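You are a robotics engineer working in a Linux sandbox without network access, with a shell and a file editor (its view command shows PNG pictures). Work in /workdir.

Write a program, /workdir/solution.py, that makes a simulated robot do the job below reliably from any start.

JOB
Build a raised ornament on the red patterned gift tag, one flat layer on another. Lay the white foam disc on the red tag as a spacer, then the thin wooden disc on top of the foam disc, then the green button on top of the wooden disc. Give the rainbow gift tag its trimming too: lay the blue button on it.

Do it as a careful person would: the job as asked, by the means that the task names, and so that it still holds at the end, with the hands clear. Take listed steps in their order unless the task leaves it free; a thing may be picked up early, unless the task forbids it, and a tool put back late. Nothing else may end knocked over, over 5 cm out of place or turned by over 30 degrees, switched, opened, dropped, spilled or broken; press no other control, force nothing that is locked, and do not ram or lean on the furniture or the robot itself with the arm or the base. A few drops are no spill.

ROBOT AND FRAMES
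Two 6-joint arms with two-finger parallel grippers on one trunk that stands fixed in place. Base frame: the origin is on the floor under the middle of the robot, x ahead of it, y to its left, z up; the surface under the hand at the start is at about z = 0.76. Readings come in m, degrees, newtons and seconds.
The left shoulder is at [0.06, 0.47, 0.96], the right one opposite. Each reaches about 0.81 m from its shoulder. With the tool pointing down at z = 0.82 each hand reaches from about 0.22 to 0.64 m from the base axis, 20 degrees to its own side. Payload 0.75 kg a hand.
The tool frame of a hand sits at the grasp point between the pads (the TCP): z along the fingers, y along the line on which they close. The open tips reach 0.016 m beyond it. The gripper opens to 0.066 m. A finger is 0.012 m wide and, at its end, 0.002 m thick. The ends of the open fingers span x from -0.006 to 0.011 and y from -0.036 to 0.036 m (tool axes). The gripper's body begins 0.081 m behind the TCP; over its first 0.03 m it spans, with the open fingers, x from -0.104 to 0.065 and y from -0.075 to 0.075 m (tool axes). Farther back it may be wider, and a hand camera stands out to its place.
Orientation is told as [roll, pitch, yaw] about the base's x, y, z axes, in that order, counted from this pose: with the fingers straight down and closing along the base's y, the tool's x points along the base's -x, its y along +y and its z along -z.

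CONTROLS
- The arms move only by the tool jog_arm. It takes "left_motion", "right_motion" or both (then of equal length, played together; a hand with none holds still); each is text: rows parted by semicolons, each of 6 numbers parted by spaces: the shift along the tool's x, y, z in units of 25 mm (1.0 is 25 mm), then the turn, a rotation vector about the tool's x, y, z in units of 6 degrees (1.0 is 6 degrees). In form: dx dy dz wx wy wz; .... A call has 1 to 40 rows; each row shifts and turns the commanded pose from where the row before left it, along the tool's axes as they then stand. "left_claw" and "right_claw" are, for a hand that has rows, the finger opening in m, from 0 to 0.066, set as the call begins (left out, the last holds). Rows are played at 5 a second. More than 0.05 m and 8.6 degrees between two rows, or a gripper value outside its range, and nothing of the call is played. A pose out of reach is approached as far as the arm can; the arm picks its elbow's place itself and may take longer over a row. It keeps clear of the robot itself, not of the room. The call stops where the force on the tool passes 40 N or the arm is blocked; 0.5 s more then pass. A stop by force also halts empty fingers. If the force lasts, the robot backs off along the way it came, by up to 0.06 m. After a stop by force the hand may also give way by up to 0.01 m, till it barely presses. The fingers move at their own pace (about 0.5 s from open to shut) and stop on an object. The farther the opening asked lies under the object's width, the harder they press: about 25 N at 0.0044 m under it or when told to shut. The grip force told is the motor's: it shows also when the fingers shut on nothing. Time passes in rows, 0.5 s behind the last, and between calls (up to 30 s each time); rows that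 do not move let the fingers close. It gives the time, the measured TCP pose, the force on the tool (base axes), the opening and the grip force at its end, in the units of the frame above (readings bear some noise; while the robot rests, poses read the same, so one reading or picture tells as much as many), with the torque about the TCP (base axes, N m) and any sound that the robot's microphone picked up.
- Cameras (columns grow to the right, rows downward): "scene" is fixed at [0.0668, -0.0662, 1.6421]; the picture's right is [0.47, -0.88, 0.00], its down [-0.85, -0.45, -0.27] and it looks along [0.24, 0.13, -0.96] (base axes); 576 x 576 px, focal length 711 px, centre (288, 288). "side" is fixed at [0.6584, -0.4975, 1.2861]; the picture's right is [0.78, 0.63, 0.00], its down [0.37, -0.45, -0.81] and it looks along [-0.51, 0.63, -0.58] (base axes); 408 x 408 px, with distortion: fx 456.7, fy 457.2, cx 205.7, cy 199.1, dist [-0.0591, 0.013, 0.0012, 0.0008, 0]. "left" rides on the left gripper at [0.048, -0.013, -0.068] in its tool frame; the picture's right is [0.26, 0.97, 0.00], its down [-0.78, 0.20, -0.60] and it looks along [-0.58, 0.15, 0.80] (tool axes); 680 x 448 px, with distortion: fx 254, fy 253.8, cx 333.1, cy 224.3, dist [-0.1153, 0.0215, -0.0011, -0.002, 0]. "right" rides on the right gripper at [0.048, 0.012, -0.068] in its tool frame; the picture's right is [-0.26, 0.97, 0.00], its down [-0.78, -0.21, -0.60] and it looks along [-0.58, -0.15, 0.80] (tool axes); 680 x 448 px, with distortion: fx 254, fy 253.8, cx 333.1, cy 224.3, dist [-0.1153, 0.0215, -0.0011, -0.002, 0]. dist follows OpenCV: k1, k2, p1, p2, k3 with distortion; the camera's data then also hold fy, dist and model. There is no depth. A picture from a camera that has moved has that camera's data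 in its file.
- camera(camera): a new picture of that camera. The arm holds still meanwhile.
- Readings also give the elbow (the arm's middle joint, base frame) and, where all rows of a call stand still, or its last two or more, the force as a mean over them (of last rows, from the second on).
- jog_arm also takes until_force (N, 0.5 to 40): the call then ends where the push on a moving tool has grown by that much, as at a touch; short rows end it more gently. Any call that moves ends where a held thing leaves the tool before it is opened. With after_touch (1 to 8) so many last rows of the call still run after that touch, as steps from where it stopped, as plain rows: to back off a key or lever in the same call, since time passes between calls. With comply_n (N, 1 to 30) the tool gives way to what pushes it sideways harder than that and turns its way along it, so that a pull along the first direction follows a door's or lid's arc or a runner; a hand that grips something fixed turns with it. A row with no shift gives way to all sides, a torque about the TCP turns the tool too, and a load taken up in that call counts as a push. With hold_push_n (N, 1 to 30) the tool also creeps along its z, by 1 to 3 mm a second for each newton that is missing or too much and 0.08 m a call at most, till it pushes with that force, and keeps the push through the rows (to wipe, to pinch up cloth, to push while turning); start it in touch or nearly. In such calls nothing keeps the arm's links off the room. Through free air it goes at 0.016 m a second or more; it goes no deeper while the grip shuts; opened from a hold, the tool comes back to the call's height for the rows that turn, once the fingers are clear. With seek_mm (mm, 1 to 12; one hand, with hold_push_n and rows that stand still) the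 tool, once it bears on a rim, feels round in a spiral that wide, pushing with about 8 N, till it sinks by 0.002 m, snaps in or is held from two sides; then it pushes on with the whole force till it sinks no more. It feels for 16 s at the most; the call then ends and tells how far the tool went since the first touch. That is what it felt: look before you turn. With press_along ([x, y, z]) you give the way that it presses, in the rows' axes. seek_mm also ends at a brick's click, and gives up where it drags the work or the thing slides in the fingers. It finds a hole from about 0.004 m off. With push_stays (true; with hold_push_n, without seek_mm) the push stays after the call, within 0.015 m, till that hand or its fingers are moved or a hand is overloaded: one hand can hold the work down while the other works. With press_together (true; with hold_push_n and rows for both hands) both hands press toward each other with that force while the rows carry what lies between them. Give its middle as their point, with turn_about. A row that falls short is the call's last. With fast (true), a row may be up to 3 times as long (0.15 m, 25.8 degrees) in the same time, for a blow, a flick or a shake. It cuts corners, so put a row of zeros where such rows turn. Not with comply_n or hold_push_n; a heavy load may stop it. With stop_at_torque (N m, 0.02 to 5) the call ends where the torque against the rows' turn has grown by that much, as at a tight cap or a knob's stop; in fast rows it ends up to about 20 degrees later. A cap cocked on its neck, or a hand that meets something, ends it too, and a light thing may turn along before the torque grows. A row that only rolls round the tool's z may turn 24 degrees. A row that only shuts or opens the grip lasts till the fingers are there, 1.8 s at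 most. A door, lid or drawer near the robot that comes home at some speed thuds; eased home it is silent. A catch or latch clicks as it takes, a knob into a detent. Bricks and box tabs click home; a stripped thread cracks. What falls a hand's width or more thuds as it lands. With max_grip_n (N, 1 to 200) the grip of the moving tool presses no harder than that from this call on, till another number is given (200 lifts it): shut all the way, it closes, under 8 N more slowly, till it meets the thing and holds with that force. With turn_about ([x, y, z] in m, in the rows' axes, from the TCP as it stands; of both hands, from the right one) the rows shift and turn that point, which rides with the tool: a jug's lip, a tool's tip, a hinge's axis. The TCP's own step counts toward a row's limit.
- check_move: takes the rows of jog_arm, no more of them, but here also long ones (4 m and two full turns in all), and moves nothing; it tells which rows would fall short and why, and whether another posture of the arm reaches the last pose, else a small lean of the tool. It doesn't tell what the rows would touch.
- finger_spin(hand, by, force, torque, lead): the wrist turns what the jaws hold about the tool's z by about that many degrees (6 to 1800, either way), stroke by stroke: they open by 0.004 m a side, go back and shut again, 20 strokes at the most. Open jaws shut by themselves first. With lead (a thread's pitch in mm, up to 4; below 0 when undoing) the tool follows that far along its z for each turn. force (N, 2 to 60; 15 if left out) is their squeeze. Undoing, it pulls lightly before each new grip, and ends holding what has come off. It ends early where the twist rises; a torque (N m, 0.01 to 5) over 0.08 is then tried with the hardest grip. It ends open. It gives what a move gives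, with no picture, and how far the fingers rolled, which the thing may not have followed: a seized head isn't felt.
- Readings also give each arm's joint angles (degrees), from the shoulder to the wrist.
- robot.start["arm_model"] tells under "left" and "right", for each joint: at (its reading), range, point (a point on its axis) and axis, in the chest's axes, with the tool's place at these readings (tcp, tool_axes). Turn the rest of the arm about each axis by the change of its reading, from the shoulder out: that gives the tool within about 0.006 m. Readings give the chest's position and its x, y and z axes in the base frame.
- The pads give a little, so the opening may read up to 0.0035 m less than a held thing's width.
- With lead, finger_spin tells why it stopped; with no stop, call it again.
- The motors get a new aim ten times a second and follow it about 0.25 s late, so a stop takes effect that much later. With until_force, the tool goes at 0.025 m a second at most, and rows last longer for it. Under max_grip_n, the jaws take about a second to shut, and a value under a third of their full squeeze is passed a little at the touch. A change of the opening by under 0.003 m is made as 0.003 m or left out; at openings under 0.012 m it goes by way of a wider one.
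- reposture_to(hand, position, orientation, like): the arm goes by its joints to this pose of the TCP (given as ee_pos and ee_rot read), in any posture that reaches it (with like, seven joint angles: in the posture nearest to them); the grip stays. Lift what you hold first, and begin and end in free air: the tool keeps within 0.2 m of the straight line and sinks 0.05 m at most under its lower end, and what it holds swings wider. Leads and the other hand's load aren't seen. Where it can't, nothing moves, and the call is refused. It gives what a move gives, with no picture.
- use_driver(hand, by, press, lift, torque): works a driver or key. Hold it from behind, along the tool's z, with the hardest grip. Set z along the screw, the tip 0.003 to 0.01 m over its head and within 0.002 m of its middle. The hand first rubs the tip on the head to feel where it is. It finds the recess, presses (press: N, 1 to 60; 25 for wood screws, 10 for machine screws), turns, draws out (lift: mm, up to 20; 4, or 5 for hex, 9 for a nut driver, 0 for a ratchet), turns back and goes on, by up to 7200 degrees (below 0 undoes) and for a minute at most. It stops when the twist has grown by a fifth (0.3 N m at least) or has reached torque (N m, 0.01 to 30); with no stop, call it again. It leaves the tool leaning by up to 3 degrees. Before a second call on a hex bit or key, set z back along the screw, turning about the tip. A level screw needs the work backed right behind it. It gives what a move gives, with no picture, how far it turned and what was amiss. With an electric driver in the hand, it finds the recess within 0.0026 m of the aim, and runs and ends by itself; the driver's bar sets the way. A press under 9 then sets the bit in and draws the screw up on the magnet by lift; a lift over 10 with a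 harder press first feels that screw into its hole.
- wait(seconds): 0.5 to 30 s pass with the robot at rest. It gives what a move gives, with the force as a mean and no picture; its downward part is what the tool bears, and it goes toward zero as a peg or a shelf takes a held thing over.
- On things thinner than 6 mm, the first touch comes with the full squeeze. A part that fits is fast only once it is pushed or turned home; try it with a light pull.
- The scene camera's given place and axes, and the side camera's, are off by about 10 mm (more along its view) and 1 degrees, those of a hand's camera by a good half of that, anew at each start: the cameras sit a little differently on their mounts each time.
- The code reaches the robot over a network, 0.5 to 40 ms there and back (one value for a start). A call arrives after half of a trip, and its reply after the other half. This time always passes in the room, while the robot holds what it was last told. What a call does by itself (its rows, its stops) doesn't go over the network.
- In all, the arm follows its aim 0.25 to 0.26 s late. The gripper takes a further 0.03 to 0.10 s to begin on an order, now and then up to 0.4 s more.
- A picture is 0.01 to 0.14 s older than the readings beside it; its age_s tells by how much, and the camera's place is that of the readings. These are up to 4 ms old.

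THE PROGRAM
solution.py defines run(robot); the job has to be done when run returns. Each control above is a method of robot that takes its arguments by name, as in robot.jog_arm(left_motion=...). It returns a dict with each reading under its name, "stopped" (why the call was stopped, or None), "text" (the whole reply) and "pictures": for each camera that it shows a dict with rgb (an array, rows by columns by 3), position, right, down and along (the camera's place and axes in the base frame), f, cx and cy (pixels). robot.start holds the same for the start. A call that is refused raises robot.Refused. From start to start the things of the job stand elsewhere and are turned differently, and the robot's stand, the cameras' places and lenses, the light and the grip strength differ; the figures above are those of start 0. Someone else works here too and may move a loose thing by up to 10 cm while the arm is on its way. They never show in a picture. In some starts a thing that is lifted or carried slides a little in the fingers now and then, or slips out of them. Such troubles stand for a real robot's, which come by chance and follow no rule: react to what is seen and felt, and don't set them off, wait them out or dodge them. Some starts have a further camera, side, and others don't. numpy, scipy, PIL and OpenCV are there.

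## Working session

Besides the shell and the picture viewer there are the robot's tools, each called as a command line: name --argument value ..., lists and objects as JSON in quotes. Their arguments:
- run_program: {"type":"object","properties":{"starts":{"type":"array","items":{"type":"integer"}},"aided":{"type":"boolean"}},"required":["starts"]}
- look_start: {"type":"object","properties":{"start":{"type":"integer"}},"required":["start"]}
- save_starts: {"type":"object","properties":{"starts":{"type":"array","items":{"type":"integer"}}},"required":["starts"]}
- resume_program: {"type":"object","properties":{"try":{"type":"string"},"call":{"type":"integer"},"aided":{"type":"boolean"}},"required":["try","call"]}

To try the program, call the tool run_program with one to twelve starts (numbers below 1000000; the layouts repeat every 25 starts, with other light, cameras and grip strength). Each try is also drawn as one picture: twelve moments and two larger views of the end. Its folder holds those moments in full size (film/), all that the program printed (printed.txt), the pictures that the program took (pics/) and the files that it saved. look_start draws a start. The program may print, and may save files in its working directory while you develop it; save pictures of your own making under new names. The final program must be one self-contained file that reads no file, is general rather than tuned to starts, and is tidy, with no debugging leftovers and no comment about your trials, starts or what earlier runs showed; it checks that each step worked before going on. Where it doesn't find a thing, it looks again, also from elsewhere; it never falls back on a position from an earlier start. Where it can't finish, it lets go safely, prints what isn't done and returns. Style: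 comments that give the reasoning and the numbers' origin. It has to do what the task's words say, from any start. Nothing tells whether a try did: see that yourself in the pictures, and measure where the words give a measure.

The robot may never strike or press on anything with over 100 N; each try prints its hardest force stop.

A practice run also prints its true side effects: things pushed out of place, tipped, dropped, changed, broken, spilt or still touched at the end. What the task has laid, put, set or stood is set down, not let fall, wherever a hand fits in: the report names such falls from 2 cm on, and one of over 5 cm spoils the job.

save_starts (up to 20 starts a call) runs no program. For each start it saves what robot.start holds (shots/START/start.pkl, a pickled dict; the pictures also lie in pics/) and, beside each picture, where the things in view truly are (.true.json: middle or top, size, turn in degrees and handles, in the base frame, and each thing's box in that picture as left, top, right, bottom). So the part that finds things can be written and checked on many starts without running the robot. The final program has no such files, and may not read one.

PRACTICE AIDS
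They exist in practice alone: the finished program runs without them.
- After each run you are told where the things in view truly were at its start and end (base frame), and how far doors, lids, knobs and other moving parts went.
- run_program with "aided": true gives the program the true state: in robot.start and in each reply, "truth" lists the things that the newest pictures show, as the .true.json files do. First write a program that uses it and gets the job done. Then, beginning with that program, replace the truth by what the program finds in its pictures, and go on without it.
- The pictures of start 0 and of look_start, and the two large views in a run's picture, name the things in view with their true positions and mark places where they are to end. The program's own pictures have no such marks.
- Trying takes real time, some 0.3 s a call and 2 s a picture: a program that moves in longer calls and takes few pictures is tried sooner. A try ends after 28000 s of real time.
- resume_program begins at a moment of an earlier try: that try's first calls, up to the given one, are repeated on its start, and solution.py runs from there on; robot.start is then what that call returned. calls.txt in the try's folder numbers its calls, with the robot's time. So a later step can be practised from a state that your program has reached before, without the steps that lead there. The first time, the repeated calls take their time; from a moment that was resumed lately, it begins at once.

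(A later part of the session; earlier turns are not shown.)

```bash
cd /workdir; cat src/p0_head.py src/p1_view.py src/p2_find.py
```

```text
"""Stack foam disc, wooden disc and green button on the red gift tag, and lay the blue button on the rainbow tag.

The things are 3 to 7 mm thick, while the arms' readings are off by millimetres and degrees. So all is measured
in the pictures: each hand camera is placed against its own fingertips, and each of its pictures is laid over the
scene camera's picture of the table, which tells where the hand truly is. The last millimetres down are felt.
"""
import copy
import itertools
from collections import namedtuple

import cv2
import numpy as np
from scipy import ndimage
from scipy.optimize import least_squares
from scipy.spatial.transform import Rotation

MM = 0.001
TABLE = 0.76            # height of the table top, from the task
MAT = 2 * MM            # thickness of the dark craft mat
AREA = (0.19, 0.80, -0.45, 0.45)    # x and y range of the table that the scene camera shows
DISC_AREA = (0.20, 0.68, -0.38, 0.38)       # the part of it that the hands can work in

# Colours are told as log ratios (brightness, red/green, green/blue) less those of the table's wood in the same
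# picture, which takes out exposure and colour cast. The ranges (low to high) span matt to glossy, with a margin.
# The sizes are measured on the things. grip is the squeeze in N, gentle for the foam; rim is the usual fall in
# brightness across a disc's edge.
Disc = namedtuple("Disc", "name radius height grip rim low high")
FOAM = Disc("white foam disc", 15 * MM, 7 * MM, 4, 0.4, (-0.35, -0.19, -0.32), (0.9, -0.05, -0.12))
WOOD = Disc("wooden disc", 12.5 * MM, 4 * MM, 20, 0.1, (-0.6, -0.04, -0.06), (0.5, 0.10, 0.14))
GREEN = Disc("green button", 8 * MM, 3 * MM, 20, 0.6, (-1.2, -0.85, -0.19), (0.3, -0.19, 0.22))
BLUE = Disc("blue button", 8 * MM, 3 * MM, 20, 0.6, (-1.2, -0.62, -0.90), (0.3, -0.14, -0.33))
DISCS = (FOAM, WOOD, GREEN, BLUE)

# A tag is a rectangle with two cut corners. Its tints (red/green, green/blue) run from the square end to the cut end.
Tag = namedtuple("Tag", "name length width cut height tints")
RED = Tag("red gift tag", 127 * MM, 70 * MM, 20 * MM, 0.4 * MM, ((0.7, -0.36), (0.7, -0.36)))
RAINBOW = Tag("rainbow gift tag", 109 * MM, 60 * MM, 16 * MM, 3 * MM,
              ((0.15, -0.48), (0.05, -0.44), (-0.14, -0.25), (-0.16, -0.17), (-0.11, -0.15), (-0.04, -0.13),
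               (0.17, -0.24), (0.21, -0.30)))
TAGS = (RED, RAINBOW)

BASES = {FOAM: RED, WOOD: FOAM, GREEN: WOOD, BLUE: RAINBOW}     # what goes on what, in the order asked

# A fingertip in the tool frame, measured from the fingers' outlines in the hand cameras: its end edge runs along x,
# and the slopes tell how its two long edges spread (x, y outward) for each metre back from the end.
TIP_Z, TIP_NEAR, TIP_FAR, TIP_THICK = 16 * MM, 9.3 * MM, -0.45 * MM, 2 * MM
SLOPE_NEAR, SLOPE_FAR = (0.206, 0.435), (-0.350, 0.097)
OPEN = 0.066

UP = np.array([0.0, 0.0, 1.0])
STRAIGHT_DOWN = np.diag([-1.0, 1.0, -1.0])      # the tool's axes at zero roll, pitch and yaw


# ---------------------------------------------------------------- poses

def pose_of(position, axes):
    pose = np.eye(4)
    pose[:3, :3], pose[:3, 3] = axes, position
    return pose


def apply(pose, points):
    return np.asarray(points) @ pose[:3, :3].T + pose[:3, 3]


def nudged(pose, change):
    """The pose shifted by change[:3] and turned about its own origin by the rotation vector change[3:]."""
    return pose_of(pose[:3, 3] + change[:3], Rotation.from_rotvec(change[3:]).as_matrix() @ pose[:3, :3])


def difference(pose, other):
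    """The change for which nudged(other, change) is pose."""
    return np.r_[pose[:3, 3] - other[:3, 3], Rotation.from_matrix(pose[:3, :3] @ other[:3, :3].T).as_rotvec()]


def shifted(pose, shift):
    return pose_of(pose[:3, 3] + shift, pose[:3, :3])


def square_axes(axes):
    """The true rotation nearest to axes that were told rounded."""
    u, _, v = np.linalg.svd(axes)
    return u @ v


def spread(metres, degrees):
    return np.r_[[metres] * 3, [np.radians(degrees)] * 3]


def circle(count):
    angles = np.arange(count) * 2 * np.pi / count
    return np.c_[np.cos(angles), np.sin(angles)]


def heading(yaw):
    return np.array([np.cos(yaw), np.sin(yaw), 0.0])


def apart(a, b):
    """Distance seen from above."""
    return float(np.hypot(a[0] - b[0], a[1] - b[1]))


# ---------------------------------------------------------------- pictures

def told_pose(picture):
    return pose_of(picture["position"], square_axes(np.array([picture[k] for k in ("right", "down", "along")]).T))


def to_pixels(picture, points):
    """Pixel places of points in the camera's frame; far-off directions are cut, as the lens model folds back there."""
    depth = np.maximum(points[..., 2], np.hypot(points[..., 0], points[..., 1]) / 2.4 + 1e-6)
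    x, y = points[..., 0] / depth, points[..., 1] / depth
    k1, k2, p1, p2, k3 = (float(k) for k in picture.get("dist", (0,) * 5))
    r2 = x * x + y * y
    gain = 1 + r2 * (k1 + r2 * (k2 + r2 * k3))
    u = picture["f"] * (x * gain + 2 * p1 * x * y + p2 * (r2 + 2 * x * x)) + picture["cx"]
    v = picture.get("fy", picture["f"]) * (y * gain + p1 * (r2 + 2 * y * y) + 2 * p2 * x * y) + picture["cy"]
    return np.stack([u, v], -1) - 0.5


def sample(image, pixels):
    return ndimage.map_coordinates(image, [pixels[..., 1], pixels[..., 0]], order=1, mode="nearest")


def blur(image, sigma):
    return cv2.GaussianBlur(image, (0, 0), sigma)


def shrink(mask, cells):
    kernel = np.ones((2 * cells + 1,) * 2, np.uint8)
    return cv2.erode(mask.astype(np.uint8), kernel, borderValue=0) > 0


def grid(area, step, height):
    """Points of a level grid, rows along y and columns along x."""
    x, y = np.meshgrid(np.arange(area[0], area[1], step), np.arange(area[2], area[3], step))
    return np.dstack([x, y, np.full_like(x, height)]).astype(np.float32)


def around(place, reach):
    return place[0] - reach, place[0] + reach, place[1] - reach, place[1] + reach


def is_dark(colour):
    """Dark and without a tint: the robot, or the mat."""
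    return (colour[..., 0] < -0.55) & (np.hypot(colour[..., 1] + 0.1, colour[..., 2] + 0.2) < 0.25)


class View:
    """A picture with the pose of its camera, its colours against the table's, and a mask of the usable pixels."""

    def __init__(self, picture):
        self.picture = picture
        self.pose = told_pose(picture)
        rgb = picture["rgb"].astype(np.float32) + 12        # the 12 calms the grain in dark parts
        logs = np.log(rgb)
        colour = np.dstack([np.log(rgb.mean(2)), logs[..., 0] - logs[..., 1], logs[..., 1] - logs[..., 2]])
        some = cv2.blur(colour, (5, 5))[::4, ::4].reshape(-1, 3)
        # The table is most of what is bright and has about the tint of light wood, whatever the colour cast.
        bright = some[:, 0] > np.percentile(some[:, 0], 95) - 0.6
        woody = bright & (abs(some[:, 1] - 0.17) < 0.25) & (abs(some[:, 2] - 0.35) < 0.27)
        self.colour = colour - np.median(some[woody if woody.sum() > 100 else bright], 0)
        self.usable = shrink(np.ones(rgb.shape[:2], bool), 2).astype(np.uint8)

    def pixels(self, points):
        points = np.asarray(points)
        return to_pixels(self.picture, apply(np.linalg.inv(self.pose).astype(points.dtype), points))

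    def cover(self, points, margin=4):
        """Marks the outline of a convex body, given by its corner points, as not showing the table."""
        outline = cv2.convexHull(np.round(self.pixels(points)).astype(np.int32))
        cv2.fillConvexPoly(self.usable, outline, 0)
        cv2.polylines(self.usable, [outline], True, 0, 2 * margin)

    def without(self, points):
        """A copy of the view with that body covered."""
        view = copy.copy(self)
        view.usable = self.usable.copy()
        view.cover(points, 2)
        return view

    def from_above(self, points, step):
        """The colours at the points of a grid, and which of them are seen, at 17 degrees to the table or steeper."""
        pixels = self.pixels(points).astype(np.float32)
        distance = np.linalg.norm(points - self.pose[:3, 3].astype(np.float32), axis=-1)
        seen = cv2.remap(self.usable, pixels, None, cv2.INTER_NEAREST) > 0
        seen &= self.pose[2, 3] - points[..., 2] > 0.3 * distance
        source = self.colour
        if seen.any():
            pixels_a_cell = step * self.picture["f"] / np.median(distance[seen])
            if pixels_a_cell > 1.3:
                source = blur(source, 0.4 * pixels_a_cell)
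        return cv2.remap(source, pixels, None, cv2.INTER_LINEAR, borderMode=cv2.BORDER_REPLICATE), seen


# ---------------------------------------------------------------- the hand camera against its fingers

def finger_edges(gap):
    """Points on the three straight edges of each fingertip's outline, with the edges' directions and the side."""
    far = np.array([TIP_FAR, gap / 2, TIP_Z])
    near = np.array([TIP_NEAR, gap / 2, TIP_Z])
    outer = near + [0, TIP_THICK, 0]
    length = 28 * MM                                        # farther back the finger is rounded
    lines = ((far + np.r_[SLOPE_FAR, -1] * length, far, np.linspace(0, 0.93, 14)),
             (far, near, np.linspace(0.2, 0.8, 6)),
             (outer, outer + np.r_[SLOPE_NEAR, -1] * length, np.linspace(0.08, 1, 14)))
    rows = [np.r_[(a + (b - a) * t) * (1, side, 1), (b - a) * (1, side, 1), side]
            for side in (-1, 1) for a, b, parts in lines for t in parts]
    rows = np.array(rows)
    return rows[:, :3], rows[:, 3:6], rows[:, 6]


def finger_outline(picture, mount, gap):
    """Pixel places of the edge points and the normals that point away from the finger."""
    points, directions, sides = finger_edges(gap)
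    to_camera = np.linalg.inv(mount)
    pixels = to_pixels(picture, apply(to_camera, points))
    along = to_pixels(picture, apply(to_camera, points + 0.01 * directions)) - pixels
    along /= np.linalg.norm(along, axis=1, keepdims=True)
    return pixels, np.c_[along[:, 1], -along[:, 0]] * sides[:, None]


def fit_mount(shots, nominal):
    """The camera's pose in the tool frame from (picture, gap) pairs, and the share of edge points that fit it."""
    greys = [np.sqrt(picture["rgb"].astype(np.float32).mean(2) + 4) for picture, _ in shots]
    # The camera sits some 5 mm off its told place: first try all shifts up to 20 mm for the strongest outline.
    steps = np.arange(-19.5, 20, 1.5) * MM
    shifts = np.array(np.meshgrid(steps, steps, steps)).reshape(3, -1).T
    contrast = 0
    for (picture, gap), grey in zip(shots, greys):
        normals = finger_outline(picture, nominal, gap)[1]
        pixels = to_pixels(picture, apply(np.linalg.inv(nominal), finger_edges(gap)[0] - shifts[:, None]))
        soft = blur(grey, 2)
        contrast = contrast + (sample(soft, pixels + 4 * normals) - sample(soft, pixels - 4 * normals)).mean(1)
    change = np.r_[shifts[contrast.argmax()], 0, 0, 0]
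    for reach in (8, 4, 2):
        offsets = np.arange(-reach, reach + 0.1, 0.25)
        found = []
        for (picture, gap), grey in zip(shots, greys):
            pixels, normals = finger_outline(picture, nudged(nominal, change), gap)
            profiles = sample(grey, pixels[:, None] + normals[:, None] * offsets[:, None])
            rise = ndimage.gaussian_filter1d(profiles, 3, axis=1, order=1)
            # A finger in front of the dark mat has no edge; such points are left out.
            found.append((pixels + normals * offsets[rise.argmax(1), None], rise.max(1) > 0.08))

        def misses(trial):
            parts = []
            for (picture, gap), (edges, clear) in zip(shots, found):
                pixels, normals = finger_outline(picture, nudged(nominal, trial), gap)
                parts.append(((edges - pixels) * normals).sum(1) * clear)
            return np.r_[np.concatenate(parts), 0.3 * trial / spread(6 * MM, 0.6)]

        fit = least_squares(misses, change, loss="cauchy", f_scale=0.3, x_scale=spread(MM, 0.6))
        change = fit.x
    fitting = (abs(fit.fun[:-6]) < 0.7) & np.concatenate([clear for _, clear in found])
    return nudged(nominal, change), fitting.mean()


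def cover_fingers(view, tool, gap):
    """Masks both fingers, slice by slice; from 30 mm behind the tip on they bulge outward."""
    def slice_at(back, side):
        bulge = 0.9 * max(0.0, back - 30 * MM)
        near, far = TIP_NEAR + SLOPE_NEAR[0] * back, TIP_FAR + SLOPE_FAR[0] * back
        inner, outer = gap / 2 + SLOPE_FAR[1] * back, gap / 2 + TIP_THICK + SLOPE_NEAR[1] * back + bulge
        return [(x, side * y, TIP_Z - back) for x, y in
                ((far, inner), (near, inner), (near + 0.3 * bulge, outer), (far, outer))]

    for side in (-1, 1):
        for back in np.arange(0, 70, 5) * MM:
            view.cover(apply(tool, slice_at(back, side) + slice_at(back + 5 * MM, side)))


# ---------------------------------------------------------------- the hand camera against the table

def detail(colour, seen):
    """The fine pattern of a top view at an even contrast: wood grain counts, soft shadows and gloss do not."""
    weight = seen.astype(np.float32)[..., None]

    def mean(values, sigma):
        return blur(values * weight, sigma).reshape(values.shape) / (blur(weight, sigma)[..., None] + 1e-6)

    pattern = mean(colour, 1.0) - mean(colour, 3.5)
    strength = mean((pattern ** 2).sum(2, keepdims=True), 5.0)
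    return pattern * weight / np.sqrt(strength + 0.02 ** 2), shrink(seen, 3)


class TableMap:
    """The scene camera's picture, used as a map on which the hand cameras' pictures are placed."""

    def __init__(self, view):
        self.view = view

    def ground(self, camera, step):
        """A grid on the table and on the mat, as far as a camera at that pose sees it well."""
        height = camera[2, 3] - TABLE
        x0, x1, y0, y1 = around(camera[:3, 3] + 0.8 * height * camera[:3, 2], min(2.2 * height, 0.35))
        points = grid((max(x0, AREA[0]), max(x1, AREA[0] + 0.1), y0, y1), step, TABLE)
        colour = self.view.from_above(points, step)[0]
        points[..., 2] += MAT * (blur(is_dark(colour).astype(np.float32), 3 * MM / step) > 0.4)
        return points

    def search(self, view, tool):
        """A first pose for the view: the best match among turns of up to 7.5 degrees about the tool's TCP."""
        step, slack = 5 * MM, 12                            # the scene camera may be off by 50 mm on the table
        points = self.ground(view.pose, step)
        pattern, known = detail(*self.view.from_above(points, step))
        pattern = np.pad(pattern * known[..., None], ((slack, slack), (slack, slack), (0, 0)))
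        mount = np.linalg.inv(tool) @ view.pose
        best, best_pose = -np.inf, view.pose
        turns = np.radians(np.arange(-7.5, 8, 3))
        for turn in np.array(np.meshgrid(turns, turns, turns)).reshape(3, -1).T:
            view.pose = nudged(tool, np.r_[0, 0, 0, turn]) @ mount
            own, seen = detail(*view.from_above(points, step))
            own *= seen[..., None]
            match = cv2.matchTemplate(pattern, own, cv2.TM_CCORR) / np.sqrt((own ** 2).sum() + 1)
            if match.max() > best:
                row, column = np.unravel_index(match.argmax(), match.shape)
                best, best_pose = match.max(), shifted(view.pose, np.array([column - slack, row - slack, 0]) * step)
        view.pose = best_pose

    def equations(self, view, points, step):
        """Normal equations for changes of (the view's pose, the scene camera's pose), and the patterns' likeness."""
        own, seen = detail(*view.from_above(points, step))
        mapped, known = detail(*self.view.from_above(points, step))
        both = seen & known
        if both.sum() < 200:
            return np.zeros((12, 12)), np.zeros(12), 0.0
        dot = [blur((a * b).sum(2), 6)[both] for a, b in ((own, mapped), (own, own), (mapped, mapped))]
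        likeness = dot[0] / np.sqrt(dot[1] * dot[2] + 1e-6)
        slope_y, slope_x = (slope[both] for slope in np.gradient((own + mapped) / 2, step, axis=(0, 1)))
        columns = []
        for camera, sign in ((view.pose, 1), (self.view.pose, -1)):
            # How the pattern slides over the table when that camera is shifted or turned.
            ray = (points[both] - camera[:3, 3])[:, None]
            slope = np.stack([slope_x, slope_y, -(slope_x * ray[..., 0] + slope_y * ray[..., 1]) / ray[..., 2]], -1)
            columns += [sign * slope, sign * np.cross(ray, slope)]
        jacobian = np.concatenate(columns, -1).reshape(-1, 12)
        miss = (own - mapped)[both]
        # Patches that differ (a thing moved, or stands high) count little; about 20 cells share one error.
        weight = np.repeat(np.clip(likeness, 0.05, 1) ** 2 / (1 + (miss ** 2).sum(1)) / 20, 3)
        weighted = jacobian.T * weight
        return weighted @ jacobian, weighted @ miss.ravel(), float(likeness.mean())

    def place(self, views, doubts):
        """Refines the poses of the views, coarse to fine; returns how well each matches the map, from 0 to 1.

        doubts(poses) gives what speaks against the poses (the views', then the scene camera's), in standard
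        deviations.
        """
        everyone = list(views) + [self.view]
        size = 6 * len(everyone)
        for step, rounds in ((4 * MM, 8), (2 * MM, 5), (1.3 * MM, 3)):
            grounds = [self.ground(view.pose, step) for view in views]
            for _ in range(rounds):
                def doubts_after(change):
                    return doubts([nudged(view.pose, part) for view, part in zip(everyone, change.reshape(-1, 6))])

                now = doubts_after(np.zeros(size))
                slopes = np.array([(doubts_after(1e-6 * unit) - now) / 1e-6 for unit in np.eye(size)])
                matrix, vector, likeness = slopes @ slopes.T, -slopes @ now, []
                for i, (view, points) in enumerate(zip(views, grounds)):
                    block, part, alike = self.equations(view, points, step)
                    index = np.r_[6 * i:6 * i + 6, size - 6:size]
                    matrix[np.ix_(index, index)] += block
                    vector[index] += part
                    likeness.append(alike)
                for view, change in zip(everyone, np.linalg.solve(matrix, vector).reshape(-1, 6)):
                    view.pose = nudged(view.pose, change)
        return likeness



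# ---------------------------------------------------------------- finding the things

EDGE_WEIGHTS = np.array([1.0, 2.5, 2.5], np.float32)       # tints differ less than brightness, and shadows spare them


def has_colour(colour, disc):
    return ((colour >= disc.low) & (colour <= disc.high)).all(-1)


def find_disc(view, disc, area, foot=TABLE, doubted=()):
    """The likeliest middle of a disc that rests at height foot, to about 1 mm, and a score from 0 to 1.

    A place scores if it has the disc's colour just inside the rim, and a step to another colour (for wood on
    wood: to the shadow at its foot) nearly all round. Each time that it is listed as doubted costs it a quarter.
    """
    step = MM
    pad = int(disc.radius / step) + 5
    points = grid(np.array(area) + np.array([-1, 1, -1, 1]) * pad * step, step, foot + disc.height)
    colour, seen = view.from_above(points, step)
    colour = blur(colour, 0.7)
    fits = has_colour(colour, disc) & seen
    ring = np.zeros((2 * pad + 1,) * 2, np.float32)
    cv2.circle(ring, (pad, pad), int(round(disc.radius / step)) - 3, 1, 2)
    likely = cv2.filter2D(fits.astype(np.float32), -1, ring / ring.sum()) > 0.6
    trust = np.ones(likely.shape)
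    for place in doubted:
        trust[np.linalg.norm(points[..., :2] - place[:2], axis=-1) < 2 * disc.radius] *= 0.75
    cells = np.argwhere(likely[pad:-pad, pad:-pad]) + pad

    def on_circle(image, middles, radius):
        offsets = np.round(circle(24) * radius / step).astype(int)
        return image[middles[:, :1] + offsets[:, 1], middles[:, 1:] + offsets[:, 0]]

    best = (None, 0.0)
    for first in range(0, len(cells), 20000):
        middles = cells[first:first + 20000]
        inside, outside = disc.radius - 1.6 * MM, disc.radius + 1.6 * MM
        fall = (on_circle(colour, middles, inside) - on_circle(colour, middles, outside)) * EDGE_WEIGHTS
        edge = np.tanh(np.maximum(fall[..., 0] / disc.rim, np.hypot(fall[..., 1], fall[..., 2]) / 0.4))
        edge *= on_circle(seen, middles, outside) & on_circle(fits, middles, disc.radius - 3 * MM)
        # The weaker half of the rim decides, so that corners between other things don't pass.
        score = (0.7 * np.sort(edge, axis=1)[:, 3:15].mean(1) + 0.3 * edge.mean(1)) * trust[tuple(middles.T)]
        if score.max() > best[1]:
            best = (np.r_[points[tuple(middles[score.argmax()])][:2], foot].astype(float), float(score.max()))
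    return best


def fit_disc(view, disc, guess, reach):
    """The middle of a disc's foot from a close view, which may show only a part of it, and a score from 0 to 1.

    Its outline, the far half of the top rim and the near half of the foot rim, is laid where the colour changes most.
    """
    step = 0.25 * MM
    camera = view.pose[:3, 3]
    points = grid(around(guess, disc.radius + reach + 1.5 * disc.height + 3 * MM), step, guess[2] + disc.height)
    colour, seen = view.from_above(points, step)
    colour = blur(colour, 0.4 * MM / step)
    slope_y, slope_x = np.gradient(colour * EDGE_WEIGHTS, step / MM, axis=(0, 1))
    normals = circle(48)
    top = guess[:2] + normals * disc.radius * 0.98          # the edges are slightly rounded
    near = normals @ (camera[:2] - guess[:2]) > 0
    # Seen in the plane of the top, the foot lies a little nearer to the camera.
    outline = top + near[:, None] * (camera[:2] - top) * disc.height / (camera[2] - guess[2])
    inside = top - normals * 1.3 * MM
    if disc is WOOD:                                        # on the table, little but its shaded side stands out
        outline, normals = np.r_[outline, top[near]], np.r_[normals, normals[near]]
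    shifts = np.argwhere(np.ones((2 * int(reach / step) + 1,) * 2)) - int(reach / step)

    def at(image, places):
        cells = np.round((places - points[0, 0, :2]) / step).astype(int) + shifts[:, None]
        return image[np.clip(cells[..., 1], 0, image.shape[0] - 1), np.clip(cells[..., 0], 0, image.shape[1] - 1)]

    strength = np.linalg.norm(at(slope_x, outline) * normals[:, :1] + at(slope_y, outline) * normals[:, 1:], axis=-1)
    # The rim of a disc below is told apart by green/blue, the one tint that shade and the red tag's glow leave alone.
    tint = at(colour[..., 2], outline - normals * MM)
    strength *= (tint > disc.low[2] - 0.08) & (tint < disc.high[2] + 0.15)
    # Hidden parts count neither way, but a quarter of the outline has to show.
    shown = at(seen, outline)
    score = (strength / (strength + 0.15) * shown).sum(1) / np.maximum(shown.sum(1), len(outline) / 4)
    coloured = at(has_colour(colour, disc) & seen, inside).sum(1) / np.maximum(at(seen, inside).sum(1), 1)
    score *= np.minimum(1, 0.2 + 1.2 * coloured)
    return guess + np.r_[shifts[score.argmax()] * step, 0], float(score.max())


def tag_picture(tag, turn, step):
    """The tints of a tag seen from above, with zeros round it."""
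    half = int(0.56 * np.hypot(tag.length, tag.width) / step)
    offsets = np.dstack(np.meshgrid(*[np.arange(-half, half + 1) * step] * 2))
    stations = ((np.arange(len(tag.tints)) + 0.5) / len(tag.tints) - 0.5) * tag.length
    along = offsets @ heading(turn)[:2]
    tints = np.dstack([np.interp(along, stations, channel) for channel in np.array(tag.tints).T])
    return (tints * (beyond_tag(tag, turn, offsets) < 0)[..., None]).astype(np.float32)


def beyond_tag(tag, turn, offsets):
    """How far outside a tag's outline the points at these offsets from its middle lie."""
    along = offsets @ heading(turn)[:2]
    across = abs(offsets @ heading(turn + np.pi / 2)[:2]) - tag.width / 2
    corner = (along - tag.length / 2 + across + tag.cut) / np.sqrt(2)
    return np.max([abs(along) - tag.length / 2, across, corner], axis=0)


def find_tag(views, tag, known=None):
    """A tag's middle and turn from views that may each show a part, and a score: the share of it that is seen right.

    A part alone may fit in several ways, so the known middle and turn are kept if they fit nearly as well.
    """
    step = 2 * MM
    points = grid(np.array(AREA) + (-0.08, 0, 0, 0), step, TABLE)
    total = np.zeros(points.shape[:2] + (2,), np.float32)
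    count = np.zeros(points.shape[:2], np.float32)
    for view in views:
        colour, seen = view.from_above(points, step)
        seen &= ~is_dark(colour)                            # an arm is in the way
        if tag is not RED:
            seen &= colour[..., 1] < 0.42                   # the red tag would pass for a very strong pink
        total += colour[..., 1:] * seen[..., None]
        count += seen
    evidence = np.dstack([total / np.maximum(count, 1)[..., None], np.minimum(count, 1)])

    def gains(turn):
        """By how much the tag explains the tints better than bare table does, for each place of its middle."""
        tints = tag_picture(tag, turn, step)
        energy = (tints ** 2).sum(2)
        gain = cv2.matchTemplate(evidence, np.dstack([2 * tints, -energy]), cv2.TM_CCORR) / energy.sum()
        return np.pad(gain, len(tints) // 2)

    best = (None, 0.0, 0.0)
    for turn in np.radians(np.arange(0, 360, 5)):
        gain = gains(turn)
        if gain.max() > best[2]:
            best = (points.reshape(-1, 3)[gain.argmax()].astype(float), turn, float(gain.max()))
    if known is not None:
        column, row = np.round((known[0] - points[0, 0])[:2] / step).astype(int)
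        gain = float(gains(known[1])[row, column])
        if gain > 0.93 * best[2]:
            best = (*known, gain)
    return best
```

```bash
cd /workdir; cat src/p3_arm.py
```

```text
# ---------------------------------------------------------------- an arm

JOINTS = [0, 1, 3, 4, 5, 6]         # the readings list a seventh joint, which is fixed
# Friction holds each joint about this far behind its command, whichever way it moves (shoulder to wrist).
FRICTION = np.radians([0.22, 1.1, 0.4, 0.28, 0.42, 0.25])
# The last stretch to an exact pose: wider than the friction's play, and with the signs of a move downward.
RUN_UP = np.radians([0.9, 3.2, 1.5, 1.2, -2.0, 0.9])
MOST_SAG = np.radians(2.5)                                  # a centimetre at the tool is about 1 degree at a joint
CREEP = np.array([-0.8, 0, 0]) * MM                         # how far the tool creeps on after that, as it sinks
ROW_SHIFT, ROW_TURN = 25 * MM, np.radians(6)                # the units of jog_arm
WRIST = 0.2                         # from the TCP back to where the wrist's axes meet
LIMB = 0.303                        # the length of the upper arm, and of the forearm, in arm_model
REACH = 0.59                        # from the shoulder to the wrist, with the elbow still bent by 26 degrees
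LEAST_BEND = np.radians(20)         # with the wrist straighter, its two rolling joints swing wide on a small move


class Trouble(Exception):
    """A step can't go on as it was planned."""


def pointing(yaw, tilt=0.0):
    """Tool axes with the fingers leaning by tilt toward the direction yaw, and closing level across it."""
    return Rotation.from_euler("ZY", [yaw, -tilt]).as_matrix() @ STRAIGHT_DOWN


def between(start, goal, parts):
    change = difference(goal, start)
    return [nudged(start, change * part) for part in parts]


class Arm:
    """Moves one arm to where it is truly wanted, in spite of its friction and of the offset of its readings."""

    def __init__(self, robot, side):
        self.robot, self.side = robot, side
        self.outward = 1 if side == "left" else -1
        model, chest = robot.start["arm_model"][side], np.array(robot.start["chest position"])
        self.zero = np.radians(model["at"])[JOINTS]
        self.axes = np.array(model["axis"])[JOINTS]
        self.axes /= np.linalg.norm(self.axes, axis=1, keepdims=True)
        self.pivots = np.array(model["point"])[JOINTS] + chest
        self.shoulder = self.pivots[1]
        self.home = pose_of(np.array(model["tcp"]) + chest, square_axes(np.array(model["tool_axes"]).T))
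        self.note(robot.start)
        self.command = self.reading
        self.offset = np.zeros(6)           # from the read pose to the true one
        self.sag = np.zeros(6)              # command less reading at which the joints are slack
        self.mount = None                   # the camera's pose in the tool frame
        self.disc = None                    # the disc in the fingers
        self.held = None                    # the middle of its foot in the tool frame

    @property
    def tool(self):
        return nudged(self.reading, self.offset)

    @property
    def slack(self):
        """The command that asks for no move."""
        return self.forward(self.angles + self.sag)[0]

    def holds(self):
        """The pads and the foam give, so the opening reads somewhat under the held disc's width."""
        return self.disc.radius < self.gap < 2 * self.disc.radius + MM

    def note(self, reply):
        def told(name):
            return np.array(reply[f"{self.side}_{name}"], float)

        self.reading = pose_of(told("ee_pos"),
                               Rotation.from_euler("xyz", told("ee_rot"), degrees=True).as_matrix() @ STRAIGHT_DOWN)
        self.angles = self.solve(self.reading, np.radians(told("joint angles"))[JOINTS])
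        self.gap, self.force = float(told("finger_gap")), told("wrist_force")

    def forward(self, angles):
        """The tool's pose at these joint angles, and how it changes with each."""
        chain, axes, pivots = np.eye(4), [], []
        for axis, pivot, turn in zip(self.axes, self.pivots, angles - self.zero):
            axes.append(chain[:3, :3] @ axis)
            pivots.append(apply(chain, pivot))
            rotation = cv2.Rodrigues(axis * turn)[0]
            chain = chain @ pose_of(pivot - rotation @ pivot, rotation)
        pose = chain @ self.home
        return pose, np.c_[np.cross(axes, pose[:3, 3] - pivots), axes].T

    def solve(self, pose, angles):
        for _ in range(15):
            now, slopes = self.forward(angles)
            change = np.linalg.solve(slopes.T @ slopes + 1e-5 * np.eye(6), slopes.T @ difference(pose, now))
            angles = angles + np.clip(change, -0.3, 0.3)
            angles[2] = max(angles[2], np.radians(15))      # the elbow is never put straight
            if abs(change).max() < 1e-5:
                break
        return angles

    def posture(self, pose):
        """How far from the shoulder the wrist is when the tool has this pose, and by what angle it is bent."""
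        pose = nudged(pose, -self.offset)
        line = apply(pose, [0, 0, -WRIST]) - self.shoulder
        stretch = np.linalg.norm(line)
        dip = np.arccos(min(stretch / (2 * LIMB), 1)) - np.arcsin(line[2] / stretch)    # the elbow points up
        forearm = np.cos(dip) * heading(np.arctan2(line[1], line[0])) - np.sin(dip) * UP
        return stretch, np.arccos(np.clip(forearm @ pose[:3, 2], -1, 1))

    def play(self, poses, claw=None, **options):
        """Leads the commanded pose through the poses, within jog_arm's limits for a row and for a call."""
        rows = []
        for pose in poses:
            change = difference(pose, self.command)
            count = int(max(np.linalg.norm(change[:3]) / 0.045, np.linalg.norm(change[3:]) / np.radians(8))) + 1
            for part in between(self.command, pose, np.arange(1, count + 1) / count):
                row = difference(part, self.command).reshape(2, 3) @ self.command[:3, :3] / [[ROW_SHIFT], [ROW_TURN]]
                rows.append(" ".join(f"{value:.5f}" for value in row.ravel()))
                self.command = part
        if claw is not None:
            options[f"{self.side}_claw"] = claw
        for first in range(0, len(rows), 40):
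            reply = self.robot.jog_arm(**{f"{self.side}_motion": ";".join(rows[first:first + 40])}, **options)
            self.note(reply)
            if reply["stopped"]:
                self.command = self.reading
                raise Trouble(reply["stopped"])

    def aim(self, aims, **options):
        self.play([self.forward(angles + self.sag)[0] for angles in aims], **options)

    def check_near(self, goal):
        """Friction and sag explain a miss of up to some 15 mm and 3 degrees; beyond twice that, something is wrong."""
        log('near', show(difference(self.reading, goal)), np.degrees(self.sag).round(1))
        if (abs(difference(self.reading, goal)) > spread(30 * MM, 6)).any():
            self.sag = np.zeros(6)
            raise Trouble(f"the {self.side} arm is far off its pose")

    def travel(self, goal, pace=30 * MM, **options):
        """A straight move, good to a few millimetres: each joint is commanded ahead by its friction."""
        goal = nudged(goal, -self.offset)
        change = difference(goal, self.reading)
        size = max(np.linalg.norm(change[:3]) / pace, np.linalg.norm(change[3:]) / np.radians(7))
        parts = np.linspace(0, 1, int(1.5 * size) + 3)[1:]
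        aims, angles = [], self.angles
        for pose in between(self.reading, goal, parts ** 2 * (3 - 2 * parts)):      # eased at both ends
            before, angles = angles, self.solve(pose, angles)
            aims.append(angles + FRICTION * np.tanh((angles - before) / np.radians(0.03)))
        self.aim(aims + [aims[-1], angles], **options)
        self.check_near(goal)

    def rise_to(self, height):
        """Straight up. What a try falls short by, the next one aims too high by."""
        aim = pose_of(np.r_[self.tool[:2, 3], height], self.tool[:3, :3])
        for _ in range(3):
            if self.tool[2, 3] > height - 3 * MM:
                break
            self.travel(aim)
            aim = shifted(aim, (height - self.tool[2, 3]) * UP)

    def arrive(self, goal):
        """Gets to the goal within a millimetre. Friction repeats if every joint comes the same way each time, so
        the miss of one short run-up is made good in the next."""
        goal = nudged(shifted(goal, -CREEP), -self.offset)
        angles = self.solve(goal, self.angles)
        for tolerance in np.linspace(0.6, 2.4, 10):
            self.aim([angles + np.sign(RUN_UP) * FRICTION - RUN_UP * part for part in (1, 1, 0.6, 0.3, 0.1, 0)])
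            self.check_near(goal)
            self.sag = np.clip(self.sag + 0.7 * (angles - self.angles), -MOST_SAG, MOST_SAG)
            miss = difference(self.reading, goal)
            roll = miss[3:] @ goal[:3, 0]       # it would set one fingertip higher than the other
            if max(np.hypot(*miss[:2]) / MM, abs(miss[2]) / (3 * MM), abs(roll) / np.radians(0.6)) < tolerance:
                return
        raise Trouble(f"the {self.side} arm doesn't settle at its pose")

    def sink(self, depth):
        self.play([shifted(self.command, -depth * UP)])

    def feel_down(self, height, beyond):
        """Goes on from arrive() to a touch that is expected with the TCP at that height, but no farther than beyond
        it; tells whether the touch came.

        On the way the force reads the friction, steady to 1 N, and a touch adds about 2.5 N for each millimetre.
        """
        forces = [self.force[2]]
        if self.tool[2, 3] > height + 5 * MM:
            self.sink(self.tool[2, 3] - height - 3.5 * MM)
        heights = [self.tool[2, 3]]
        while heights[-1] > height - beyond:
            forces.append(self.force[2])
            self.sink(1.1 * MM)
            heights.append(self.tool[2, 3])
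            pushes = self.force[2] - np.median(forces) > 2.5 and heights[-2] - heights[-1] < 0.6 * MM
            if pushes or (len(heights) > 4 and heights[-5] - heights[-1] < 0.8 * MM):
                return True
        # With the command left ahead, the tool would creep on; halfway back is the middle of the friction's play.
        self.play(between(self.command, self.slack, [0.55]))
        return False

    def ease_off(self):
        """Takes the push off: the command rises in steps through the friction's play, till the tool creeps clear."""
        slack, height = self.slack, self.tool[2, 3]
        for lift in np.array([-4, -1, 1.5, 4]) * MM:
            self.play([shifted(slack, lift * UP)] * 4)
            if self.tool[2, 3] > height + 0.25 * MM:
                break

    def set_fingers(self, opening, force=200):
        """Under 8 N the fingers close slowly, so more rows are waited then."""
        self.play([self.command] * (6 if force < 8 else 2), claw=opening, max_grip_n=force)
```

```bash
cd /workdir; sed -n 1,270p src/p4_job.py
```

```text
# ---------------------------------------------------------------- the job

CLEAR = TABLE + 0.10                # TCP height at which an empty hand travels
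MARGIN = 5 * MM                     # between each open finger and the disc that it is to take
CENTRED = 5 * MM                    # a disc this near to the middle of the one below counts as on top of it
ALIKE = 0.3                         # a picture that is placed right matches the map by 0.4 to 0.8
DISC_FOUND = 0.4                    # a disc in plain sight scores 0.6 to 1, a look-alike spot about 0.3
DISC_FITS = 0.35                    # likewise for its outline in a close view, where the fingers shade it
TAG_FOUND = 0.3                     # an arm or the pile may hide two thirds of a tag
# Places (x, y outward, yaw) from which a hand's camera sees its fingers against the light table, and the things.
STATIONS = ((0.33, 0.26, -1.0), (0.28, 0.33, -0.5), (0.42, 0.22, -1.9), (0.33, 0.08, -0.7))
ROUNDS = 14                         # the four steps, and ten more tries among them
AWKWARD = 6                         # the cost of a grip that leans by 28 degrees, or has no room for a finger
Grip = namedtuple("Grip", "cost arm tilt pick_yaw lay_yaw")


def grip_pose(place, yaw, tilt):
    """The tool's pose on a disc at that place: the fingertips' lowest corner is level with the disc's foot.

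    The more the fingers lean, the nearer to that corner the disc must be, or the tips' edge would pass over it.
    """
    axes = pointing(yaw, tilt)
    lead = np.interp(tilt, np.radians([0, 15, 30]), [4.9, 2.7, 1.5]) * MM
    return pose_of(place - lead * heading(yaw) - axes @ [TIP_NEAR, 0, TIP_Z], axes)


def on_pile(foot):
    return foot[2] > TABLE + 5 * MM         # higher than on a tag or on the mat


def cylinder(disc, foot):
    rim = np.c_[circle(16) * disc.radius, np.zeros(16)] + foot
    return np.r_[rim, rim + disc.height * UP]


class Job:
    def __init__(self, robot):
        self.robot = robot
        self.arms = [Arm(robot, side) for side in ("left", "right")]
        self.map = None
        self.stations = itertools.cycle(STATIONS)
        self.calibrated = False
        self.places = {}                    # the middle of each found thing's foot
        self.turns = {}                     # the direction of each found tag's cut end
        self.touches = []                   # by how much the table was felt higher than it was seen, at each pick
        self.laid = set()                   # the discs that were set down, and seen, where they belong
        self.doubted = {disc: [] for disc in DISCS}     # places where a close look didn't bear out the disc

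    # ---- seeing

    def picture(self, camera):
        return self.robot.camera(camera=camera)["pictures"][camera]

    def scene_view(self):
        view = View(self.picture("scene"))
        view.pose = self.map.view.pose
        return view

    @staticmethod
    def hand_view(arm, picture, tool, gap):
        view = View(picture)
        view.pose = tool @ arm.mount
        cover_fingers(view, tool, gap)
        return view

    def calibrate(self):
        """Finds each hand camera's place on its hand, each arm's offset and the scene camera's true pose.

        Three pictures a hand, at three heights and openings: the known rise between them gives the map its scale.
        """
        x, y, yaw = next(self.stations)
        for arm in self.arms:
            arm.offset = np.zeros(6)
            self.park(arm)
        self.map = TableMap(View(self.picture("scene")))
        told = self.map.view.pose
        views, takes = [], []

        def doubts(poses):
            # The spreads are those that the task gives for the scene camera's mount and for the arms' readings.
            parts, last_arm, last_offset = [difference(poses[-1], told) / spread(15 * MM, 1.2)], None, None
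            for pose, (arm, reading) in zip(poses, takes):
                offset = difference(pose @ np.linalg.inv(arm.mount), reading)
                if arm is last_arm:         # so small a change of posture hardly changes the offset
                    parts.append((offset - last_offset) / spread(MM, 0.5))
                else:
                    parts.append(offset / spread(8 * MM, 4))
                last_arm, last_offset = arm, offset
            return np.concatenate(parts)

        for arm in self.arms:
            shots = []
            for height, opening in ((0.17, OPEN), (0.12, 0.048), (0.07, 0.03)):
                goal = pose_of([x, y * arm.outward, TABLE + height], pointing(yaw * arm.outward))
                arm.travel(goal, claw=opening)
                shots.append((self.picture(arm.side), arm.reading, arm.gap))
            self.park(arm)
            nominal = np.linalg.inv(shots[0][1]) @ told_pose(shots[0][0])
            arm.mount, share = fit_mount([(picture, gap) for picture, _, gap in shots], nominal)
            for picture, reading, gap in shots:
                views.append(self.hand_view(arm, picture, nudged(reading, arm.offset), gap))
                takes.append((arm, reading))
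                if picture is shots[0][0]:
                    self.map.search(views[-1], reading)
                likeness = self.map.place(views, doubts)
                arm.offset = difference(views[-1].pose @ np.linalg.inv(arm.mount), reading)
            log('cal', arm.side, round(share, 2), np.round(likeness, 2), show(difference(arm.mount, nominal)), show(arm.offset), show(difference(self.map.view.pose, told)))
            if share < 0.6 or min(likeness) < ALIKE:
                raise Trouble(f"the {arm.side} camera's pictures don't fit the fingers or the table")
        self.calibrated = True

    def look(self, arm):
        """A picture from the hand, placed on the map, which also brings the arm's offset up to date."""
        view = self.hand_view(arm, self.picture(arm.side), arm.tool, arm.gap)
        expected, scene, to_tool = view.pose, self.map.view.pose, np.linalg.inv(arm.mount)

        def doubts(poses):
            # The offset changes by millimetres and a degree or two with the posture; the map stays as it is.
            return np.r_[difference(poses[0] @ to_tool, arm.tool) / spread(6 * MM, 2),
                         difference(poses[1], scene) / spread(1e-3 * MM, 1e-4)]

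        likeness = self.map.place([view], doubts)[0]
        if likeness < ALIKE + 0.1:          # the offset may have changed by too much for small corrections
            first, view.pose = (likeness, view.pose), expected
            self.map.search(view, arm.tool)
            likeness, view.pose = max(first, (self.map.place([view], doubts)[0], view.pose), key=lambda fit: fit[0])
            log('searched', round(first[0], 2))
        if likeness > ALIKE:
            arm.offset = difference(view.pose @ to_tool, arm.reading)
        else:
            view.pose = expected
        log('look', arm.side, round(likeness, 2), show(arm.offset))
        return view

    def sightings(self, disc, last, views):
        """Places where a disc may be, with score and view: where it was, then the best one anywhere, under the disc
        that goes on it too."""
        for view in views if last is not None else ():
            yield *find_disc(view, disc, around(last, 5 * MM), last[2]), view
        finds = [(*find_disc(view, disc, DISC_AREA, doubted=self.doubted[disc]), view) for view in views]
        for rider, base in BASES.items():
            if base is disc and rider in self.places:
                above = self.places[rider]
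                # Only in the pile: on the bare table, the wood round a button would pass for the wooden disc.
                if self.level_at(above, disc) > TABLE or (last is not None and apart(above, last) < disc.radius):
                    for view in views:
                        place, score = fit_disc(view, disc, np.r_[above[:2], max(above[2] - disc.height, TABLE)], 0.01)
                        # From afar, the foam's rim round the wood is only two pixels wide and scores half as much;
                        # a disc that was seen from close by to lie on it makes up for that.
                        finds.append((place, score + 0.3 * (rider in self.laid), view))
        yield max(finds, key=lambda find: find[1])

    def locate(self, thing, views):
        """Looks for a thing in the views and notes its place; tells whether it is found."""
        last = self.places.pop(thing, None)
        if thing in TAGS:
            place, turn, score = find_tag(views, thing, None if last is None else (last, self.turns[thing]))
            log('locate', thing.name, place, np.degrees(turn), round(score, 2))
            if score > TAG_FOUND:
                self.places[thing], self.turns[thing] = place, turn
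            return score > TAG_FOUND
        for place, score, view in self.sightings(thing, last, views):
            log('sight', thing.name, place, round(score, 2))
            if score > DISC_FOUND:
                stayed = last is not None and apart(place, last) < 3 * MM       # then the close look was more exact
                self.places[thing] = last if stayed else place
                self.settle(thing, view)
                return True
        return False

    def settle(self, disc, view):
        """Moves a disc's place along the view's line of sight to the height of what it lies on."""
        place = self.places[disc]
        ray = view.pose[:3, 3] - place
        self.places[disc] = place + ray / ray[2] * (self.level_at(place, disc) - place[2])

    def measure(self, disc, view, reach=3 * MM):
        """Refines a disc's place from a close view, in which others may hide it in part; tells whether it is there."""
        for other in DISCS:
            if other is not disc and other in self.places:
                if self.places[other][2] > self.places[disc][2] + disc.height / 2:
                    view = view.without(cylinder(other, self.places[other]))
        place, score = fit_disc(view, disc, self.places[disc], reach)
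        log('measure', disc.name, place, ((place - self.places[disc]) / MM).round(1), round(score, 2))
        if score > DISC_FITS:
            self.places[disc] = place
        return score > DISC_FITS

    def survey(self):
        """With both hands out of the way, finds all things anew and checks that what was laid still lies right."""
        for arm in self.arms:
            self.park(arm)
        self.map.view = self.scene_view()
        for thing in TAGS + DISCS[::-1]:    # from the top down, as a disc is sought under the one that goes on it
            self.locate(thing, [self.map.view])
        self.restack()

    def restack(self):
        """Puts the discs at the heights of what is now known to be under them; one seen off its base isn't laid."""
        for disc, base in BASES.items():
            if disc in self.places:
                self.settle(disc, self.map.view)
                if base in self.places and not self.rests_on(disc, base):
                    self.laid.discard(disc)

    def look_around(self, thing):
        """Looks for a thing that the scene camera doesn't show from three places with each hand."""
        for arm in self.arms:
            views = []
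            for x, y, yaw in STATIONS[1:]:
                arm.travel(pose_of([x, y * arm.outward, TABLE + 0.15], pointing(yaw * arm.outward)))
                views.append(self.look(arm))
            self.park(arm)
            if self.locate(thing, views + [self.scene_view()]):
                self.restack()
                return
        if thing in DISCS:
            self.doubted[thing].clear()
        raise Trouble(f"the {thing.name} isn't found")

    # ---- what lies where

    def outside(self, thing, points):
        """How far outside a thing's outline the points lie, seen from above."""
        offsets = np.asarray(points)[..., :2] - self.places[thing][:2]
        if thing in TAGS:
            return beyond_tag(thing, self.turns[thing], offsets)
        return np.linalg.norm(offsets, axis=-1) - thing.radius

    def top(self, thing):
        return self.places[thing][2] + thing.height

    def level_at(self, place, disc):
        """The height at which the disc rests at that place: on the table, on a tag or on a disc laid before it."""
        earlier = [thing for thing in TAGS + DISCS[:DISCS.index(disc)] if thing in self.places]
        return max([TABLE] + [self.top(thing) for thing in earlier if self.outside(thing, place) < 0])

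    def riders(self, thing):
        """The discs that lie on a thing, directly or not."""
        return [disc for disc in DISCS if disc in self.places and thing in self.places
                and self.places[disc][2] > self.places[thing][2] + thing.height / 2
                and self.outside(thing, self.places[disc]) < 0]

    def shift_pile(self, disc, place):
        shift = place - self.places[disc]
        for member in [disc] + self.riders(disc):
            self.places[member] = self.places[member] + shift

    def rests_on(self, disc, base):
        if disc not in self.places or base not in self.places:
            return False
        if base in TAGS:
            return self.outside(base, self.places[disc]) < -disc.radius - 8 * MM       # well within its edges
        return apart(self.places[disc], self.places[base]) < CENTRED

    def spot_on(self, base, disc):
        """The middle of the base's top; on a tag, the nearest place along it that no stray disc is in the way of."""
        middle = self.places[base] + base.height * UP
        if base in TAGS:
            strays = [other for other in DISCS if other in self.places and other not in self.laid | {disc}]
            for shift in (0, 10, -10, 20, -20, 28, -28):
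                spot = middle + shift * MM * heading(self.turns[base])
                if all(self.outside(other, spot) > disc.radius + 2 * MM for other in strays):
                    return spot
        return middle

    # ---- planning
```

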